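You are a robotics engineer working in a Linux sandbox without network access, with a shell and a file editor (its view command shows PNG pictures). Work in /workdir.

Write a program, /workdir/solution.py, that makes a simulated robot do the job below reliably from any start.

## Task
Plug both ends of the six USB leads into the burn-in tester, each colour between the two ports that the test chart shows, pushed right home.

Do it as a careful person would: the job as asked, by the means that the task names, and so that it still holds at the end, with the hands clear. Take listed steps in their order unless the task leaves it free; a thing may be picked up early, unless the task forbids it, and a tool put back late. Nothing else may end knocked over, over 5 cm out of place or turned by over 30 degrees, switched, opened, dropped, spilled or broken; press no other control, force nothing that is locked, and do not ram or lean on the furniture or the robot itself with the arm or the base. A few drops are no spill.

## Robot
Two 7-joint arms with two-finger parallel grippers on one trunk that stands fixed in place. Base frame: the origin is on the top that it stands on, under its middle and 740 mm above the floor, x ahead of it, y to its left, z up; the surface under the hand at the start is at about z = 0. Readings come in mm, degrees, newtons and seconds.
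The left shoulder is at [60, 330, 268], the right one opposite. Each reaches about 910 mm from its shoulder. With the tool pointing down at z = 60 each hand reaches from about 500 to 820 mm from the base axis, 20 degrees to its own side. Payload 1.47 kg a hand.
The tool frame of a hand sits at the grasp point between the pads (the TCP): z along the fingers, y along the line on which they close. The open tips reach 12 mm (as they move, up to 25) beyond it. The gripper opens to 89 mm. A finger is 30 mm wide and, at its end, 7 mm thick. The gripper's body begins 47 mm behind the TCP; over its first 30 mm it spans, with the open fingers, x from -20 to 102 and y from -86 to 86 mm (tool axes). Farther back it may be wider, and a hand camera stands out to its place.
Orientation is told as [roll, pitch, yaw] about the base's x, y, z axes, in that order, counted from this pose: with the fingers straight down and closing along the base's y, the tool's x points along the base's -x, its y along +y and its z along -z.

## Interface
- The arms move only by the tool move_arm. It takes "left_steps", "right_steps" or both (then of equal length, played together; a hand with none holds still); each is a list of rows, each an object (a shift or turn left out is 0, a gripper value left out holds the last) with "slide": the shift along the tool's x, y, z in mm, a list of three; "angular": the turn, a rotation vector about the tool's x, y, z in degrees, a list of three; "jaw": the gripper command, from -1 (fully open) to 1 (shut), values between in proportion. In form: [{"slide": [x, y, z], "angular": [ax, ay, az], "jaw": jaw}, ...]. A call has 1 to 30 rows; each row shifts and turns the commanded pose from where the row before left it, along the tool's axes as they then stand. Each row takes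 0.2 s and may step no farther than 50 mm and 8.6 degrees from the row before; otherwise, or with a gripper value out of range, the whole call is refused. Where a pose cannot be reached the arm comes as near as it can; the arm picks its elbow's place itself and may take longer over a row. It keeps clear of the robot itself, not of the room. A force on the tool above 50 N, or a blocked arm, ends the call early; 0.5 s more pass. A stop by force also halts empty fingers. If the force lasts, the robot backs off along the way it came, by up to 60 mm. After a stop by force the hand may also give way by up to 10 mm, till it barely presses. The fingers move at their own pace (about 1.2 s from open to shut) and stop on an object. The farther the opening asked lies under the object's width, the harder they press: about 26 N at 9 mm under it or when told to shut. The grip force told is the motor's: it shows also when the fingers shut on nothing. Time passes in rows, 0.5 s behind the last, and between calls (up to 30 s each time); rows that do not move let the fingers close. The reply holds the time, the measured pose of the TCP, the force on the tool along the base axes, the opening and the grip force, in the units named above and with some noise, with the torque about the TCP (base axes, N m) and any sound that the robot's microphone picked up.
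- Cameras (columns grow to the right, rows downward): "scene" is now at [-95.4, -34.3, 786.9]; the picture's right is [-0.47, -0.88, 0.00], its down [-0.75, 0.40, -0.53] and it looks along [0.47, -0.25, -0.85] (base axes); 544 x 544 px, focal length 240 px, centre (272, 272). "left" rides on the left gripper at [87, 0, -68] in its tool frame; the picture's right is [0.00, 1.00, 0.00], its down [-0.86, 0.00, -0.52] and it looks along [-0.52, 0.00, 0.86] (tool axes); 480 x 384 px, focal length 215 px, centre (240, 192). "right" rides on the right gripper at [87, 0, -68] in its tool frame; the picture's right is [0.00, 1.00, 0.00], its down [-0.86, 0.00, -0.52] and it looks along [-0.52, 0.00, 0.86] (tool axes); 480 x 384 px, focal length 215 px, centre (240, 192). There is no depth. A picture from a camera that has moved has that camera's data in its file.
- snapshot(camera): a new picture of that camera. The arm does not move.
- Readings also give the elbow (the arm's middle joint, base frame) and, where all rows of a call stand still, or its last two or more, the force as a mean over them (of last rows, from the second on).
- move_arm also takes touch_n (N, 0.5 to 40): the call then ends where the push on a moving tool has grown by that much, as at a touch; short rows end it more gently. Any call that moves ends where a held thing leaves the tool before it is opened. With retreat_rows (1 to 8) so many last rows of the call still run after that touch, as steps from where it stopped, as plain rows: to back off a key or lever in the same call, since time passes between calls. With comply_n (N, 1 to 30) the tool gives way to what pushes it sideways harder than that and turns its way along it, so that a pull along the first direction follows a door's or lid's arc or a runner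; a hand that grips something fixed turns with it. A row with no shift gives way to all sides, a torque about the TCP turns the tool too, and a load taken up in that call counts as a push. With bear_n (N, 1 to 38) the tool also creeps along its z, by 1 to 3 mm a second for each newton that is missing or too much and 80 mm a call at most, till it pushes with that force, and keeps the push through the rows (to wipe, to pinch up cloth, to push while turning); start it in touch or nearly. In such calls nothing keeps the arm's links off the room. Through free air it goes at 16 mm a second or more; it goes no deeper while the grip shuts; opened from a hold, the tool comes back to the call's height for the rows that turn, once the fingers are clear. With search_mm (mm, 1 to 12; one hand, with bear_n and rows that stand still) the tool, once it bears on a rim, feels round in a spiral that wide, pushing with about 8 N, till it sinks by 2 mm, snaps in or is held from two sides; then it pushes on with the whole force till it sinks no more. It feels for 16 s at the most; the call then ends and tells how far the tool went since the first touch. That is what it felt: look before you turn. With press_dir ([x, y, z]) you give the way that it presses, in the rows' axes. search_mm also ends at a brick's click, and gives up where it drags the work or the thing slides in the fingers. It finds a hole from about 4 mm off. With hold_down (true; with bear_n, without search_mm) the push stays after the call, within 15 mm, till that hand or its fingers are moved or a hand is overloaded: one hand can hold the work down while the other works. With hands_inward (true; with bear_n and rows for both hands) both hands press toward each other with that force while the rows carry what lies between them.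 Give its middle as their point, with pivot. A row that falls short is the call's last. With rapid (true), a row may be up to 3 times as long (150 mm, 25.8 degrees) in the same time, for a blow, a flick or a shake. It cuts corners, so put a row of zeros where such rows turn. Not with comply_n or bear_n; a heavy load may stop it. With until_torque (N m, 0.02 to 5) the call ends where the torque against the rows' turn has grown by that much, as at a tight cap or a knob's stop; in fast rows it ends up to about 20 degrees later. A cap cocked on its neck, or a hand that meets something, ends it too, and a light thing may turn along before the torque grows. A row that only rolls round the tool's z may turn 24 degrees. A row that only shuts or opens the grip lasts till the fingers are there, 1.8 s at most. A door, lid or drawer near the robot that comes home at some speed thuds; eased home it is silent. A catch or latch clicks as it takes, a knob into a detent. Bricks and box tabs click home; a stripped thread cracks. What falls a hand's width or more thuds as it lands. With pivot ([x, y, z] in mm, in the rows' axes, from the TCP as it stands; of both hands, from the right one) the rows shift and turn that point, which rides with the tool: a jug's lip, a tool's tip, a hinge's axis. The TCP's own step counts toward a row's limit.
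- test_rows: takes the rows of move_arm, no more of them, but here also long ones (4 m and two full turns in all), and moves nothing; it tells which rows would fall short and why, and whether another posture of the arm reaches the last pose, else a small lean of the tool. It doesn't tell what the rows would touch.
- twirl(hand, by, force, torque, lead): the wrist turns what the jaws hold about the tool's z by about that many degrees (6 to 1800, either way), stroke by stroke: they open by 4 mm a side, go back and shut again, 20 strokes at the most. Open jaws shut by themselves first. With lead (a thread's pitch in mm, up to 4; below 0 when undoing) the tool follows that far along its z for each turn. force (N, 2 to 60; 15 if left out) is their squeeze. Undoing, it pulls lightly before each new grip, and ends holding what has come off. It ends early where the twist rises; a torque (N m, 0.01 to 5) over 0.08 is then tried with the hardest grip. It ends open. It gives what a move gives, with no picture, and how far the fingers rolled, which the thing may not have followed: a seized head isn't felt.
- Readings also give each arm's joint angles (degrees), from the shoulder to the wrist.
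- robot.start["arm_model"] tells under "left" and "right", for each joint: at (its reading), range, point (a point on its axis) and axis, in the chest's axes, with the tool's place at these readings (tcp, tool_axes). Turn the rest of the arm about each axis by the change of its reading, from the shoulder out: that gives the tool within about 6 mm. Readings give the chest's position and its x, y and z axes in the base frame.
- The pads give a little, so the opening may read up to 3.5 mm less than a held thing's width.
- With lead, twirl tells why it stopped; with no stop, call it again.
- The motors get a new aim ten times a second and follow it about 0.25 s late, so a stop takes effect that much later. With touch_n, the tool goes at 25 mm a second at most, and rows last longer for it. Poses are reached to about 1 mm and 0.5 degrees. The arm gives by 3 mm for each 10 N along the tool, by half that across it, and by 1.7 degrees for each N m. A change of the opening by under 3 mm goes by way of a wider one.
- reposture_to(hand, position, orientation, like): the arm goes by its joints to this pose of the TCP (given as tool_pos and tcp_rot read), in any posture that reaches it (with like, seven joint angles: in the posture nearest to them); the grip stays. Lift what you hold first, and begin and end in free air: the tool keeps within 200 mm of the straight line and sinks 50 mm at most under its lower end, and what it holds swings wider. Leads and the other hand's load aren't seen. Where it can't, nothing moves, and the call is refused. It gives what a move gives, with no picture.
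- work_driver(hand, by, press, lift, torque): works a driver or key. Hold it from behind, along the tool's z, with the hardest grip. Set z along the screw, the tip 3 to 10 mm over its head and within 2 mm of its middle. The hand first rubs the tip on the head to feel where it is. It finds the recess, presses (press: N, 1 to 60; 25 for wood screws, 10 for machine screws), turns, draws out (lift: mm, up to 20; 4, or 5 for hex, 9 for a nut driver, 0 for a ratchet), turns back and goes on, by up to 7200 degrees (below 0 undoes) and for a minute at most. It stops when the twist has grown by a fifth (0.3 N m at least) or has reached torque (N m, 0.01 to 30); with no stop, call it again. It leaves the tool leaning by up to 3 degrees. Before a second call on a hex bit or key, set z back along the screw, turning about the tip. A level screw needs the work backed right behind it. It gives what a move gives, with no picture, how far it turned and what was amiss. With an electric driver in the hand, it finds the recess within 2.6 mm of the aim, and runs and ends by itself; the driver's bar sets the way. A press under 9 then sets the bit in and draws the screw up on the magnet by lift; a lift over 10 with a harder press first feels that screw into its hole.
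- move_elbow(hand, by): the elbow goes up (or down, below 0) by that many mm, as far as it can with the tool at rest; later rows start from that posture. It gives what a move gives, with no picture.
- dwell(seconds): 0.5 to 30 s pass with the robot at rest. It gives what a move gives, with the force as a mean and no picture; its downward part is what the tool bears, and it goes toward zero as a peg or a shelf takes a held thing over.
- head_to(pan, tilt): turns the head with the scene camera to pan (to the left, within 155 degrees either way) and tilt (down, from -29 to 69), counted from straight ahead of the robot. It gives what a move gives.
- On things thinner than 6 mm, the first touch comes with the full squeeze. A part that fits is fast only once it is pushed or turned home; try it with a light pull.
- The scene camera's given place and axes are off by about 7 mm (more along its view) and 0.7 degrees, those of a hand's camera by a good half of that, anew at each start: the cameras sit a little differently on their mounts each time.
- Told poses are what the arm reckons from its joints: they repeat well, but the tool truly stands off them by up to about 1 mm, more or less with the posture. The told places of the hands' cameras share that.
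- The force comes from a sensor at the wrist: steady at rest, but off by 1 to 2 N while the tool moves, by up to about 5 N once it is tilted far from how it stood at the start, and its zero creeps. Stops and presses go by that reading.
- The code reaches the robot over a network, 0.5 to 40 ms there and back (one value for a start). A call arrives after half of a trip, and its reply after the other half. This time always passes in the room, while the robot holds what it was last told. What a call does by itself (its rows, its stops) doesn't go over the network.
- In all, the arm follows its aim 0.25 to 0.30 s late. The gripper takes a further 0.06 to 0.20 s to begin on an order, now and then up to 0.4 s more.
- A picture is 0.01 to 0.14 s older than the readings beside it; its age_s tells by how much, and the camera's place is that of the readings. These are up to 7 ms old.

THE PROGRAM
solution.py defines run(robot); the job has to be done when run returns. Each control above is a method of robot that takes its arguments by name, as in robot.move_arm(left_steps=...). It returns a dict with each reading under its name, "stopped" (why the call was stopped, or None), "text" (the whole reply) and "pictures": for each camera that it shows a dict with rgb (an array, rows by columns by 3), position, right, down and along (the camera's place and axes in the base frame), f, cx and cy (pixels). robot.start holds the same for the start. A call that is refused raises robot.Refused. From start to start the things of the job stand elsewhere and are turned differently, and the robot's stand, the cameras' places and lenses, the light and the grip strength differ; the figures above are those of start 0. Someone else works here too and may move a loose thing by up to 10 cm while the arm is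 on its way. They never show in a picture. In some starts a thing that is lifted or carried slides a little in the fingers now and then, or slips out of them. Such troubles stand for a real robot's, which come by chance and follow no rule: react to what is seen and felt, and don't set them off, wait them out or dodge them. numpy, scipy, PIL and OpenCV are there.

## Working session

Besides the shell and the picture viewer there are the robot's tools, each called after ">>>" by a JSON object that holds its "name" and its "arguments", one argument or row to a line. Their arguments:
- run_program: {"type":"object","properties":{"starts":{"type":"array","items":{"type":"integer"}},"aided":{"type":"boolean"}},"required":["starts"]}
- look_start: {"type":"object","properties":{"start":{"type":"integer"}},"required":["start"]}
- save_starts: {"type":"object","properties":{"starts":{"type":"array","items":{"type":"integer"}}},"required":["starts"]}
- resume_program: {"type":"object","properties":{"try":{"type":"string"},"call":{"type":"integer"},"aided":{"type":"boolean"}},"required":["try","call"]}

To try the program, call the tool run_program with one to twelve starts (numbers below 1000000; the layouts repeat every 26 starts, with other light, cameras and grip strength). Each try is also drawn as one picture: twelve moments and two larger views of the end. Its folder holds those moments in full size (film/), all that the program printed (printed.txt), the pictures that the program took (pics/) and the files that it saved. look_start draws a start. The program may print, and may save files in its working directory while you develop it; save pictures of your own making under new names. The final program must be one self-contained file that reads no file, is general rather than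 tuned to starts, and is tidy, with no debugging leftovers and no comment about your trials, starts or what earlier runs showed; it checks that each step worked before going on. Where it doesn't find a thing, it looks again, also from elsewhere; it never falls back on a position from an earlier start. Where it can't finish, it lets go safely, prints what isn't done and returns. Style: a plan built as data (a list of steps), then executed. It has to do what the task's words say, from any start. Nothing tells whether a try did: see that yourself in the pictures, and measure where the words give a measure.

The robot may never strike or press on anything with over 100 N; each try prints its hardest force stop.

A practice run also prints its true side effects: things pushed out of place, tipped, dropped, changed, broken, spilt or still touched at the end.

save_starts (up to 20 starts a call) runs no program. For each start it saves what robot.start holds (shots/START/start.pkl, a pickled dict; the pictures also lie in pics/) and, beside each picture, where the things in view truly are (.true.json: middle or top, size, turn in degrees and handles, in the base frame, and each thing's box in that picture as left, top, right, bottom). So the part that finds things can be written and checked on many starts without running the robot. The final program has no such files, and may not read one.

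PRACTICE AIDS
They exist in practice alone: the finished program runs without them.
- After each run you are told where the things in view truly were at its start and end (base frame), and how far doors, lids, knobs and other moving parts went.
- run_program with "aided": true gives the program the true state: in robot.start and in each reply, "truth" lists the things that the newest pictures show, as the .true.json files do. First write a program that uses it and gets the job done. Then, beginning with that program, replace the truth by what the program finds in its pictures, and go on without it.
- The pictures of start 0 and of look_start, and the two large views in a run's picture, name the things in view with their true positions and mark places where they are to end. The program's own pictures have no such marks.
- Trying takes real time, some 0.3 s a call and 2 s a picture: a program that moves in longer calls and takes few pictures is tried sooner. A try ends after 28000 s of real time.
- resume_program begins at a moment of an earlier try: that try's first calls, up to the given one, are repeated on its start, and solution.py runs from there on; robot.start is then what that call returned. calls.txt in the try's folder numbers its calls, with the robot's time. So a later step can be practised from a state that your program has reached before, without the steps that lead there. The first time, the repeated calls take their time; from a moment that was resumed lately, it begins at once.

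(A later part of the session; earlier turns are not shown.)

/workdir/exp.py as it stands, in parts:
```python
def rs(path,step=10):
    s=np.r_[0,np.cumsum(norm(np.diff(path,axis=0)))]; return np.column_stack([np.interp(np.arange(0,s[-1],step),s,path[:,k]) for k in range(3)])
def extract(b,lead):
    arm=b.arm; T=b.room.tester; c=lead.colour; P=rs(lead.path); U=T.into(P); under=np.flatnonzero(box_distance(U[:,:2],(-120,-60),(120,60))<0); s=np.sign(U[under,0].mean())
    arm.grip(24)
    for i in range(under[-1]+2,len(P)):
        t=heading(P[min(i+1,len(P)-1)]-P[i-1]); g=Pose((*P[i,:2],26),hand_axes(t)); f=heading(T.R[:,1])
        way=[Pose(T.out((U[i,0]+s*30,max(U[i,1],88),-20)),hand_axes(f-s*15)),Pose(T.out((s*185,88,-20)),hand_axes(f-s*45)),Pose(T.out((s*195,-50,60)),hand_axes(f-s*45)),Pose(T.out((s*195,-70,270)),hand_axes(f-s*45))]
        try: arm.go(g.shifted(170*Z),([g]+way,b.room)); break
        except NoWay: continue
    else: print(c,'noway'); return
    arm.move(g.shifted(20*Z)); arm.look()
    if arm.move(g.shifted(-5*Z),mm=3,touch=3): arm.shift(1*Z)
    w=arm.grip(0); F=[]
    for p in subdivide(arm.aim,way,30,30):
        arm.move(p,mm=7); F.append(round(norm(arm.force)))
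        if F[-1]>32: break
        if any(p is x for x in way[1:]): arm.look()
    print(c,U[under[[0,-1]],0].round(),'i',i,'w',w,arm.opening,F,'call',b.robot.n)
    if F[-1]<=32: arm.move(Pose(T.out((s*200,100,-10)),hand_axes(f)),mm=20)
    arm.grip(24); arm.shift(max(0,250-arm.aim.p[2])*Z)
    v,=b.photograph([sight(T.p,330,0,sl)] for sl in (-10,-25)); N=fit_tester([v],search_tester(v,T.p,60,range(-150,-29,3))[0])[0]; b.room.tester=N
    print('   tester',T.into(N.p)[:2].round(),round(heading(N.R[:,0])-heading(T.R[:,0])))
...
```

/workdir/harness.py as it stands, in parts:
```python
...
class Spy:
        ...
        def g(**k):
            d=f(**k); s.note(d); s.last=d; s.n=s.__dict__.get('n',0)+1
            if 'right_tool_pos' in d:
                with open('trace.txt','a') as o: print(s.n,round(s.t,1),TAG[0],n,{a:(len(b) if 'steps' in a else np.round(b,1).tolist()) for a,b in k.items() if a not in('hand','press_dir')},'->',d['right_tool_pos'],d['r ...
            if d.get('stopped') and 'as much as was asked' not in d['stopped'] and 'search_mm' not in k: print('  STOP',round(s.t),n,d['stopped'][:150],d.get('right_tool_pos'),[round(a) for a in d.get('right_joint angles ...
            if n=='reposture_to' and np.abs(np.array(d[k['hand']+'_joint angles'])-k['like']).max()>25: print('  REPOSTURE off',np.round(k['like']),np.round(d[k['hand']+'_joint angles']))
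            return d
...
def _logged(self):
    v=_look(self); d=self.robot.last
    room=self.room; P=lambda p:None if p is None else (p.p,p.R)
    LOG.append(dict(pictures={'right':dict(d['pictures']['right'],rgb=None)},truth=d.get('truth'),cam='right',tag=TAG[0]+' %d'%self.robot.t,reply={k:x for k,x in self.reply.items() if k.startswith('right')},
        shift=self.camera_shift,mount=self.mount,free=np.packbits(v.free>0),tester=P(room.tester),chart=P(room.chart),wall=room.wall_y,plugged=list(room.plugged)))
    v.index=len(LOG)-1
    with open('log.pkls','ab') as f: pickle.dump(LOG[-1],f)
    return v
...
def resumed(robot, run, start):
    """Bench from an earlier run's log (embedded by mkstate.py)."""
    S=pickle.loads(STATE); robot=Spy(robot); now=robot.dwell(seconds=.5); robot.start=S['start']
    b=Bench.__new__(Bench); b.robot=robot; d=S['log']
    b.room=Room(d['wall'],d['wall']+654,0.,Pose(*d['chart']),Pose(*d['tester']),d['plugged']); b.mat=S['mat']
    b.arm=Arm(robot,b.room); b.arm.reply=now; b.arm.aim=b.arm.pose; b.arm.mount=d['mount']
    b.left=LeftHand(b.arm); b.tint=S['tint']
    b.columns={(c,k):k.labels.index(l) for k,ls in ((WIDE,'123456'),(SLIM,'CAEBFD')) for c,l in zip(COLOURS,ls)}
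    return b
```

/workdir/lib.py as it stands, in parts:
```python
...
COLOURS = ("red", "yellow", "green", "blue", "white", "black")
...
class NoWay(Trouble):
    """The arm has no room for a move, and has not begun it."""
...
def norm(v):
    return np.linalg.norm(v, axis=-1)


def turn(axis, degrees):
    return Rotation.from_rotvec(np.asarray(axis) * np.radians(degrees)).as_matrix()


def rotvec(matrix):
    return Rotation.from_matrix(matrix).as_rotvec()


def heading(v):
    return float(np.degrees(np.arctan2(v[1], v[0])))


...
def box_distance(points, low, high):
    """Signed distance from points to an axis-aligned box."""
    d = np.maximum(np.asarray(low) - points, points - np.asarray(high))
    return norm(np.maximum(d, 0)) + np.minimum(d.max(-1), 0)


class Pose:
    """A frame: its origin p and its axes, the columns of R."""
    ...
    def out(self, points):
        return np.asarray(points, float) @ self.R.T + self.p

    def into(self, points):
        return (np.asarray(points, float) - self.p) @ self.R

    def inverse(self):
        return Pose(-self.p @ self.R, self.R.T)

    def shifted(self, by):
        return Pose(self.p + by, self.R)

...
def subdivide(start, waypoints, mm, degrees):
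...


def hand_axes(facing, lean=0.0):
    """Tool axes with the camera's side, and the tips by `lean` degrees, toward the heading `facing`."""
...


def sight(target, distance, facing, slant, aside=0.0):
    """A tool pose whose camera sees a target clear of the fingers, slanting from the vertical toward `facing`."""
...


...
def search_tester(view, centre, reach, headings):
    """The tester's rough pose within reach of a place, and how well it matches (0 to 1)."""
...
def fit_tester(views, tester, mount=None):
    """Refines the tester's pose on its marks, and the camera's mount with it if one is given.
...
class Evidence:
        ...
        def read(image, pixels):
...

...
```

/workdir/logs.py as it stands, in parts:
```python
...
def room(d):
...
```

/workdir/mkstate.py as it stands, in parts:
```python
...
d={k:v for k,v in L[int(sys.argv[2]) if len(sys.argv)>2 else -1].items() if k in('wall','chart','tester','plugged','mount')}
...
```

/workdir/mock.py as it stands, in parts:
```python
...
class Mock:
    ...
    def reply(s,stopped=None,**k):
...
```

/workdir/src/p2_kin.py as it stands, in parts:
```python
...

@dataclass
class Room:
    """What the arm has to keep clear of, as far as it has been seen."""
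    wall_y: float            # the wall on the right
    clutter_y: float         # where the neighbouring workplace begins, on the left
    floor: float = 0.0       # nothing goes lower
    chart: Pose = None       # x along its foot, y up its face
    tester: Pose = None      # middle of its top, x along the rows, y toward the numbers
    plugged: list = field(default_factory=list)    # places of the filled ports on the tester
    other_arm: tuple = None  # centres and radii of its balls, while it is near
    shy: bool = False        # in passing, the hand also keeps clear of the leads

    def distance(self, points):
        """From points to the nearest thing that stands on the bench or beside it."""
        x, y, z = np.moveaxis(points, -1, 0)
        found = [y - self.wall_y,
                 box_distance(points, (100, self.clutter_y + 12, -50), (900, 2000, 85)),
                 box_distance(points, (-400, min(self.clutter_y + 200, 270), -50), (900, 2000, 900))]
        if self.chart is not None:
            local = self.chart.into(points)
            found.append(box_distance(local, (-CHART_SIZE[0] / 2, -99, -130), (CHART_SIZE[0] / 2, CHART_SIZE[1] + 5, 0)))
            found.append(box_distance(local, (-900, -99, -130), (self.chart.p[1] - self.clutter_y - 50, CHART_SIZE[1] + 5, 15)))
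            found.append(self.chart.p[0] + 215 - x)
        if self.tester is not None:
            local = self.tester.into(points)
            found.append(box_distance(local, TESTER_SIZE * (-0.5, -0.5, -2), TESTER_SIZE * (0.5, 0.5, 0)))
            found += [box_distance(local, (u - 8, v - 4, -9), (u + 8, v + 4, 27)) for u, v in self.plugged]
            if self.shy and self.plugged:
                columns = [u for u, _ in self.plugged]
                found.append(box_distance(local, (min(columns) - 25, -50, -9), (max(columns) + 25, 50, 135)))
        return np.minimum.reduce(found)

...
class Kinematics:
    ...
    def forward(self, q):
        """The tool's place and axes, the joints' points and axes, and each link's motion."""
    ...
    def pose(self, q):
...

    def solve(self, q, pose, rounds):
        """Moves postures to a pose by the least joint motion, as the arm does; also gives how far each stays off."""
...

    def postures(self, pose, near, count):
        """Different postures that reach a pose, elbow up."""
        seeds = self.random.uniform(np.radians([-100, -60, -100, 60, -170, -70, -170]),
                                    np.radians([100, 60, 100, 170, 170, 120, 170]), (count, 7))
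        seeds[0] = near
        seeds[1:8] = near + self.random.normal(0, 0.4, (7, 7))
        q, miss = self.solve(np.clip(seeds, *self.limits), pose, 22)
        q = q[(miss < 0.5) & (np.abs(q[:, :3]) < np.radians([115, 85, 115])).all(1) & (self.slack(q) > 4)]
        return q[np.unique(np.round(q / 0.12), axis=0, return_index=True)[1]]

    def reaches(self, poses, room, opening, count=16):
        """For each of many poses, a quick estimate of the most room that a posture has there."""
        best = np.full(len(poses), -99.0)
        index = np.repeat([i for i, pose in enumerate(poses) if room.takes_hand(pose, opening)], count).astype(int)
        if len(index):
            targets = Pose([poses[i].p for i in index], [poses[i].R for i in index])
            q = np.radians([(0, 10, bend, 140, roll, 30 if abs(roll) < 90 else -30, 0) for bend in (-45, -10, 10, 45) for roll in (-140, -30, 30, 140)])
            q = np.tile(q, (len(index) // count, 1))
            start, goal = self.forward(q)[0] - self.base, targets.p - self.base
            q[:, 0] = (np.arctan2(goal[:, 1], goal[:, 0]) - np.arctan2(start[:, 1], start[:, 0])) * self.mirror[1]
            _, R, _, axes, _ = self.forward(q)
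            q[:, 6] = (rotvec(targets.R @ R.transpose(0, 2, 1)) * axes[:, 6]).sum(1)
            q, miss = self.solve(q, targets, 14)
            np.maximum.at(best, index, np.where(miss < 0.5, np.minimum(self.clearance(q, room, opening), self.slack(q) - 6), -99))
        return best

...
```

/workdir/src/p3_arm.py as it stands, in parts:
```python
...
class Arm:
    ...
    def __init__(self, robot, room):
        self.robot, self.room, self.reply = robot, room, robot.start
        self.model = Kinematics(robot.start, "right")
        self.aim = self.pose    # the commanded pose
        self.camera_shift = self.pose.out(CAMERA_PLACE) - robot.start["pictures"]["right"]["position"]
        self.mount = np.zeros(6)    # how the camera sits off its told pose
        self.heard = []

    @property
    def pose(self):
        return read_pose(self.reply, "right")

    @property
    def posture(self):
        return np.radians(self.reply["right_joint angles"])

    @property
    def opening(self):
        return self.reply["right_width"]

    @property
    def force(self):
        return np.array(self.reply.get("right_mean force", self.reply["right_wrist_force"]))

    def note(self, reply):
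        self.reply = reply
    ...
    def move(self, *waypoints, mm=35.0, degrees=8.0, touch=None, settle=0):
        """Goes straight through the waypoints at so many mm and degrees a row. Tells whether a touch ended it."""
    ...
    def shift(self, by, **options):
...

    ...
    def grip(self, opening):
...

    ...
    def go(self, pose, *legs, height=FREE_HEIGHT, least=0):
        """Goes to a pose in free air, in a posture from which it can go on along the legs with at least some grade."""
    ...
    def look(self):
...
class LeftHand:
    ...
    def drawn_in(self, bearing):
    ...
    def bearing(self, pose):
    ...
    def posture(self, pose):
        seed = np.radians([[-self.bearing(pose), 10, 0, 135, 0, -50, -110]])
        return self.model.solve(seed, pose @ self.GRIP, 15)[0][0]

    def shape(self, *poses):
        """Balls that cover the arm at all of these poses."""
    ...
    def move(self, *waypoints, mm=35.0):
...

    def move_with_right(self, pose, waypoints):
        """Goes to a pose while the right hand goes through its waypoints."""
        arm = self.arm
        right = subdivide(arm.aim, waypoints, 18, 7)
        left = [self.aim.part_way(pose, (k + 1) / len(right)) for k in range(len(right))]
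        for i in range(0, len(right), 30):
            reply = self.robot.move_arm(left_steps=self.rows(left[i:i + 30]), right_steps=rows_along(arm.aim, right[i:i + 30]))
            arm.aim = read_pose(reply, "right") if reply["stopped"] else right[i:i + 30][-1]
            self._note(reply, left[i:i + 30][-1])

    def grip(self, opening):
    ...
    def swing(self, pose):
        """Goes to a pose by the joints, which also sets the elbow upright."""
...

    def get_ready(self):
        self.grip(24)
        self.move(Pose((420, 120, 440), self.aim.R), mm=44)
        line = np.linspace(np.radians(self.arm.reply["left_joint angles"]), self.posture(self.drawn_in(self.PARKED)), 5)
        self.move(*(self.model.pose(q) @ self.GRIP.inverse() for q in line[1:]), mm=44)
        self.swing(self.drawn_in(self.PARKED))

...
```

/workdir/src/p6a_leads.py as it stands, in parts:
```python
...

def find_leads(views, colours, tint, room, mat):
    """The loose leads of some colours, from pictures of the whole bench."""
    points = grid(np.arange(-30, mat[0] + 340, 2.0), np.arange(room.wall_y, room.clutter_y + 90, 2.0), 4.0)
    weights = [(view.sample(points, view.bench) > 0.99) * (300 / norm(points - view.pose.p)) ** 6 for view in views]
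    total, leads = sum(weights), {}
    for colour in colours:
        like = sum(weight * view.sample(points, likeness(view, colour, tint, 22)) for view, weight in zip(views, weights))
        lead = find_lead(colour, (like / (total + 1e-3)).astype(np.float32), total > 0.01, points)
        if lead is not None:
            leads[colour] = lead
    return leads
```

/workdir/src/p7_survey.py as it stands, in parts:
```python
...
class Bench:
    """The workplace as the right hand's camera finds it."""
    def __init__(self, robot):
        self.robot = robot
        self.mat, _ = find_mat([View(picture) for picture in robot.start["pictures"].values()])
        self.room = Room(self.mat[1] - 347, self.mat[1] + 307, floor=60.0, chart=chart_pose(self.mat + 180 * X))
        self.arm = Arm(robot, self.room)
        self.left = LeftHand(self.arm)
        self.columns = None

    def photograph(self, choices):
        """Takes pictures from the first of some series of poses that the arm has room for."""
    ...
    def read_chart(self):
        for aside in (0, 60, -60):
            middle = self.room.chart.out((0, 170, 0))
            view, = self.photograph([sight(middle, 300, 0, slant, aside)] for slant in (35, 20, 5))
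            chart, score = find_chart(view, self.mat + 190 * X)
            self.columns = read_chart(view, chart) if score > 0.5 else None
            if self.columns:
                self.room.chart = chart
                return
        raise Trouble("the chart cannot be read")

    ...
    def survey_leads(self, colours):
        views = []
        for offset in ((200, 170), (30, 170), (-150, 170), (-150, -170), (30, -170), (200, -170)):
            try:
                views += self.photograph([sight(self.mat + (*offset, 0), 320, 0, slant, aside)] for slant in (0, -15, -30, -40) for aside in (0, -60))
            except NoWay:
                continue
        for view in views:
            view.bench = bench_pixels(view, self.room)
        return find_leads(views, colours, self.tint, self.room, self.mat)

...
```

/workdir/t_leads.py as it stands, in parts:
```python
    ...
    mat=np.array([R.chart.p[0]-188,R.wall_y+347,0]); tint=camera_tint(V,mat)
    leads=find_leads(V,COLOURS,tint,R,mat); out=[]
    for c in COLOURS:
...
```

```bash
cd /workdir; export OMP_NUM_THREADS=1 OPENBLAS_NUM_THREADS=1
python - <<'E'
s=open('src/p2_kin.py').read()
a=s.index('            q = np.tile(q, (len(index) // count, 1))'); b=s.index('            np.maximum.at(best')
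s=s[:a]+'            q, miss = self.solve_from(np.tile(q, (len(index) // count, 1)), targets)\n'+s[b:]
s=s.replace('''    def postures(self, pose, near, count):''','''    def solve_from(self, shapes, pose):
        """Like `solve`, from rough postures whose first and last joints are yet to be turned toward the pose."""
        q = shapes.copy()
        start, goal = (self.forward(q)[0] - self.base).T, (pose.p - self.base).T
        q[:, 0] = (np.arctan2(goal[1], goal[0]) - np.arctan2(start[1], start[0])) * self.mirror[1]
        _, R, _, axes, _ = self.forward(q)
        q[:, 6] = (rotvec(pose.R @ R.transpose(0, 2, 1)) * axes[:, 6]).sum(1)
        return self.solve(q, pose, 14)

    def postures(self, pose, near, count):''')
s=s.replace('''    wall_y: float            # the wall on the right
    clutter_y: float         # where the neighbouring workplace begins, on the left
''','''    mat: np.ndarray          # middle of the work mat
''')
a=s.index('    def distance(self, points):'); b=s.index('        if self.chart is not None:')
s=s[:a]+'''    @property
    def wall_y(self):
        return self.mat[1] - 347

    def distance(self, points):
        """From points to the nearest thing that stands on the bench or beside it."""
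        x, y, _ = np.moveaxis(points, -1, 0)
        found = [y - self.wall_y, min(self.mat[1] + 500, 270) - y]
        found += [box_distance(points - self.mat, (near, right, -50), (far, 900, top)) for near, far, right, top in NEIGHBOURS]
'''+s[b:]
s=s.replace("self.chart.p[1] - self.clutter_y - 50","self.chart.p[1] - self.mat[1] - 357")
s=s.replace('''@dataclass
class Room:''','''# Space left to the workplace on the left, from the mat's middle: near and far x, least y, height.
NEIGHBOURS = ((-48, 162, 311, 30), (-36, 160, 318, 58), (40, 160, 318, 88), (-140, 400, 328, 30), (-140, 400, 400, 85))


@dataclass
class Room:''')
open('src/p2_kin.py','w').write(s)
s=open('src/p6a_leads.py').read()
s=s.replace("def find_leads(views, colours, tint, room, mat):","def find_leads(views, colours, tint, room):").replace("mat[0] + 340, 2.0), np.arange(room.wall_y, room.clutter_y + 90","room.mat[0] + 340, 2.0), np.arange(room.wall_y, room.mat[1] + 397")
open('src/p6a_leads.py','w').write(s)
s=open('src/p7_survey.py').read()
s=s.replace("Room(self.mat[1] - 347, self.mat[1] + 307,","Room(self.mat,").replace("score > 0.5 else","score > 0.3 else").replace("self.tint, self.room, self.mat)","self.tint, self.room)")
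open('src/p7_survey.py','w').write(s)
s=open('logs.py').read()
s=s.replace("Room(d['wall'],d['wall']+654,","Room(d.get('mat',np.array([d['chart'][0][0]-186,d['wall']+347,0])),")
open('logs.py','w').write(s)
s=open('t_leads.py').read()
s=s.replace("tint,R,mat)","tint,R)")
open('t_leads.py','w').write(s)
s=open('harness.py').read()
s=s.replace("wall=room.wall_y,","wall=room.wall_y,mat=room.mat,").replace("Room(d['wall'],d['wall']+654,","Room(S['mat'],")
open('harness.py','w').write(s)
s=open('src/p3_arm.py').read()
s=s.replace('''        seed = np.radians([[-self.bearing(pose), 10, 0, 135, 0, -50, -110]])
        return self.model.solve(seed, pose @ self.GRIP, 15)[0][0]''','''        tool = pose @ self.GRIP
        return self.model.solve_from(np.radians([[0, 10, 0, 125, 0, -50 - 100 * tool.R[2, 2], 0]]), tool)[0][0]''')
s=s.replace('''        line = np.linspace(np.radians(self.arm.reply["left_joint angles"]), self.posture(self.drawn_in(self.PARKED)), 5)
        self.move(*(self.model.pose(q) @ self.GRIP.inverse() for q in line[1:]), mm=44)
        self.swing''','''        self.glide(np.radians(self.arm.reply["left_joint angles"]), self.posture(self.drawn_in(self.PARKED)))
        self.swing''')
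s=s.replace('''    def get_ready(self):''','''    def glide(self, *postures):
        """Goes by rows the way that the hand takes when the joints turn evenly from each posture to the next."""
        line = np.concatenate([np.linspace(a, b, 5)[1:] for a, b in zip(postures, postures[1:])])
        self.move(*(self.model.pose(q) @ self.GRIP.inverse() for q in line), mm=44)

    def get_ready(self):''')
s=s.replace("def move_with_right(self, pose, waypoints):","def move_with_right(self, pose, waypoints, mm=18.0):").replace("subdivide(arm.aim, waypoints, 18, 7)","subdivide(arm.aim, waypoints, mm, 7)")
open('src/p3_arm.py','w').write(s)
s=open('exp.py').read()
a=s.index('def extract')
s=s[:a]+'''def axial(b,lead):
    arm=b.arm; T=b.room.tester; c=lead.colour; P=rs(lead.path); U=T.into(P); under=np.flatnonzero(box_distance(U[:,:2],(-120,-60),(120,60))<0)
    arm.grip(24); i=under[-1]+2; g=Pose((*P[i,:2],26),hand_axes(heading(P[i-1]-P[i+1])+15)).shifted(5*X)
    arm.go(g.shifted(170*Z),([g,g.shifted(90*X+10*Z)],b.room)); arm.move(g.shifted(20*Z))
    if arm.move(g.shifted(-5*Z),mm=3,touch=3): arm.shift(1*Z)
    arm.grip(0)
    for k in range(9):
        arm.shift(10*X+1*Z,mm=3); arm.look(); print(arm.force[0],TRUTH['red slim plug']['centre'],TRUTH['burn-in tester']['centre'],TRUTH['burn-in tester']['yaw'])
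    arm.grip(24); arm.shift(250*Z); arm.look()
def carry(b,shift):
    arm,left=b.arm,b.left; T=b.room.tester; N=T@Pose(shift*X); arm.grip(0); left.grip(0)
    far=max(norm(t.out((-133,0,-50))-left.model.base) for t in (T,N)); tilt=np.interp(far,(740,860),(0,25))
    LP=lambda t,gap,up=0:t@Pose((-133-gap-.25*tilt,0,up),turn(Y,-tilt)@hand_axes(90))@left.GRIP.inverse()
    oa=left.shape(LP(T,14,250),LP(T,14),LP(N,14),LP(N,14,250))
    for lean in (0,-15,-30):
        RP=lambda t,gap,up=0:t@Pose((133+gap,0,up),hand_axes(90,lean))
        try: arm.go(RP(T,14,200),([RP(T,14)],replace(b.room,other_arm=left.shape(LP(T,14)))),([RP(N,14),RP(N,14,200)],replace(b.room,tester=None,other_arm=left.shape(LP(N if shift<0 else T,14))))); break
        except NoWay: continue
    else: raise NoWay('no carry')
    arm.move(RP(T,14)); din=left.drawn_in(left.bearing(LP(T,14))); left.swing(din); q0,q1=left.posture(din),left.posture(LP(T,14,250))
    left.glide(q0,np.r_[q1[:6],q0[6]],q1); left.move(LP(T,14)); FL=lambda:np.array(arm.reply['left_wrist_force']); f0,l0=arm.force,FL()
    for gap in np.arange(3,-20,-1.5):
        left.move_with_right(LP(T,gap),[RP(T,gap)]*2,4); sq=((arm.force-f0)@T.R[:,0],(l0-FL())@T.R[:,0])
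        if min(sq)>24: break
    rep=lambda n:(arm.look(),print(n,T.R.T@(arm.force-f0),T.R.T@(FL()-l0),TRUTH.pop('burn-in tester',{}).get('foot_top_z')))
    left.move_with_right(LP(T,gap,18),[RP(T,gap,18)],3); rep('up gap %.1f lean %d tilt %d'%(gap,lean,tilt))
    left.move_with_right(LP(N,gap,18),[RP(N,gap,18)],8); left.move_with_right(LP(T,gap,18),[RP(T,gap,18)],8); rep('back')
    left.move_with_right(LP(T,gap),[RP(T,gap)],3); left.move_with_right(LP(T,14),[RP(T,14)],4)
    left.move(LP(T,14,250)); left.glide(q1,np.r_[q1[:6],q0[6]],q0); left.swing(left.drawn_in(15)); arm.move(RP(T,14,250))
    v,=b.photograph([sight(T.p,330,0,sl)] for sl in (-10,-25)); N=fit_tester([v],search_tester(v,T.p,60,range(-150,-29,3))[0])[0]
    print('tester',T.p[:2].round(),round(heading(T.R[:,0])),b.mat[:2].round(),T.into(N.p)[:2].round(),round(heading(N.R[:,0])-heading(T.R[:,0])))
def run(robot):
    robot=Spy(robot); b=Bench(robot)
    for f in (b.left.get_ready,b.find_tester,b.calibrate,b.read_chart):
        TAG[0]=f.__name__; f()
    TAG[0]='over'; leads=b.survey_leads(COLOURS); T=b.room.tester; TAG[0]='carry'
    if norm(T.p[:2]-(344,-332))<4: axial(b,leads['red'])
    else: carry(b,70)
'''
open('exp.py','w').write(s)
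E
./build.sh harness.py exp.py; TB=200 python t_mock.py 4 8 2 3| cut -c1-120
```

```text
START 4 cpu 2 t 132 rep 20 gap -34
  ARMS TOUCH -5 (np.int64(25), np.int64(6)) carry
  ARMS TOUCH -11 (np.int64(32), np.int64(4)) carry
  ARMS TOUCH -20 (np.int64(32), np.int64(4)) carry
  ARMS TOUCH -30 (np.int64(32), np.int64(4)) carry
  ARMS TOUCH -31 (np.int64(32), np.int64(4)) carry
  ARMS TOUCH -34 (np.int64(32), np.int64(3)) carry
up gap -19.5 lean 0 tilt 0 [0. 0. 0.] [0. 0. 0.] None
CRASH carry e "/workdir/solution.py", line 651, in _note
    raise Trouble(f"the left arm fell short of its way ({stopped or 'out of reach'})")
solution.Trouble: the left arm fell short of its way (out of reach)


START 8 cpu 3 t 186 rep 32 gap 35
up gap -19.5 lean 0 tilt 0 [0. 0. 0.] [0. 0. 0.] None
back [0. 0. 0.] [0. 0. 0.] None
tester [ 266. -314.] -87 [ 282. -297.] [0. 0.] 0

START 2 cpu 2 t 132 rep 9 gap 99
up gap -19.5 lean 0 tilt 0 [0. 0. 0.] [0. 0. 0.] None
back [0. 0. 0.] [0. 0. 0.] None
tester [ 414. -199.] -105 [ 384. -194.] [0. 0.] 0

START 3 cpu 1 t 113 rep 10 gap 99
up gap -19.5 lean 0 tilt 0 [0. 0. 0.] [0. 0. 0.] None
CRASH carry e "/workdir/solution.py", line 651, in _note
    raise Trouble(f"the left arm fell short of its way ({stopped or 'out of reach'})")
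solution.Trouble: the left arm fell short of its way (out of reach)
```

```bash
cd /workdir && ls && ls runs | tail -20 && wc -l src/*.py *.py && cat build.sh
```

```text
an.py
build.sh
dev.py
exp.py
exp_cycle.py
harness.py
kin.py
layouts.py
lib.py
logs.py
mkstate.py
mock.py
mont.py
pics
runs
shots
show.py
solution.py
src
start0
state.py
t_cal.py
t_crop.py
t_crop2.py
t_dims.py
t_feas.py
t_g.py
t_h.py
t_leads.py
t_like.py
t_map.py
t_mock.py
t_plug.py
t_room.py
t_tester.py
tmp
trc.py
truth.py
why.py
015_start1
015_start10
016_start10
016_start2
016_start7
017_start0
018_start1
018_start7
019_start1
019_start10
019_start7
020_start10
020_start33
020_start7
021_start0
021_start13
021_start14
021_start18
021_start19
021_start20
   186 src/p1_base.py
   234 src/p2_kin.py
   286 src/p3_arm.py
   133 src/p4_tester.py
    63 src/p5_room.py
   118 src/p6a_leads.py
   138 src/p6b_plugs.py
   124 src/p7_survey.py
    30 src/p8_skills.py
    16 an.py
    58 dev.py
    40 exp.py
   101 exp_cycle.py
    40 harness.py
    23 kin.py
    28 layouts.py
  1312 lib.py
    21 logs.py
     7 mkstate.py
    40 mock.py
    13 mont.py
    15 show.py
  1392 solution.py
     1 state.py
    17 t_cal.py
    14 t_crop.py
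    14 t_crop2.py
    15 t_dims.py
    17 t_feas.py
    27 t_g.py
    24 t_h.py
    28 t_leads.py
    10 t_like.py
    13 t_map.py
    23 t_mock.py
    27 t_plug.py
    15 t_room.py
    19 t_tester.py
     5 trc.py
     6 truth.py
    27 why.py
  4720 total
#!/bin/bash
# build.sh [extra files]: concatenates src parts
cd /workdir; cat src/p*.py > lib.py; cat src/p*.py "$@" > solution.py
```

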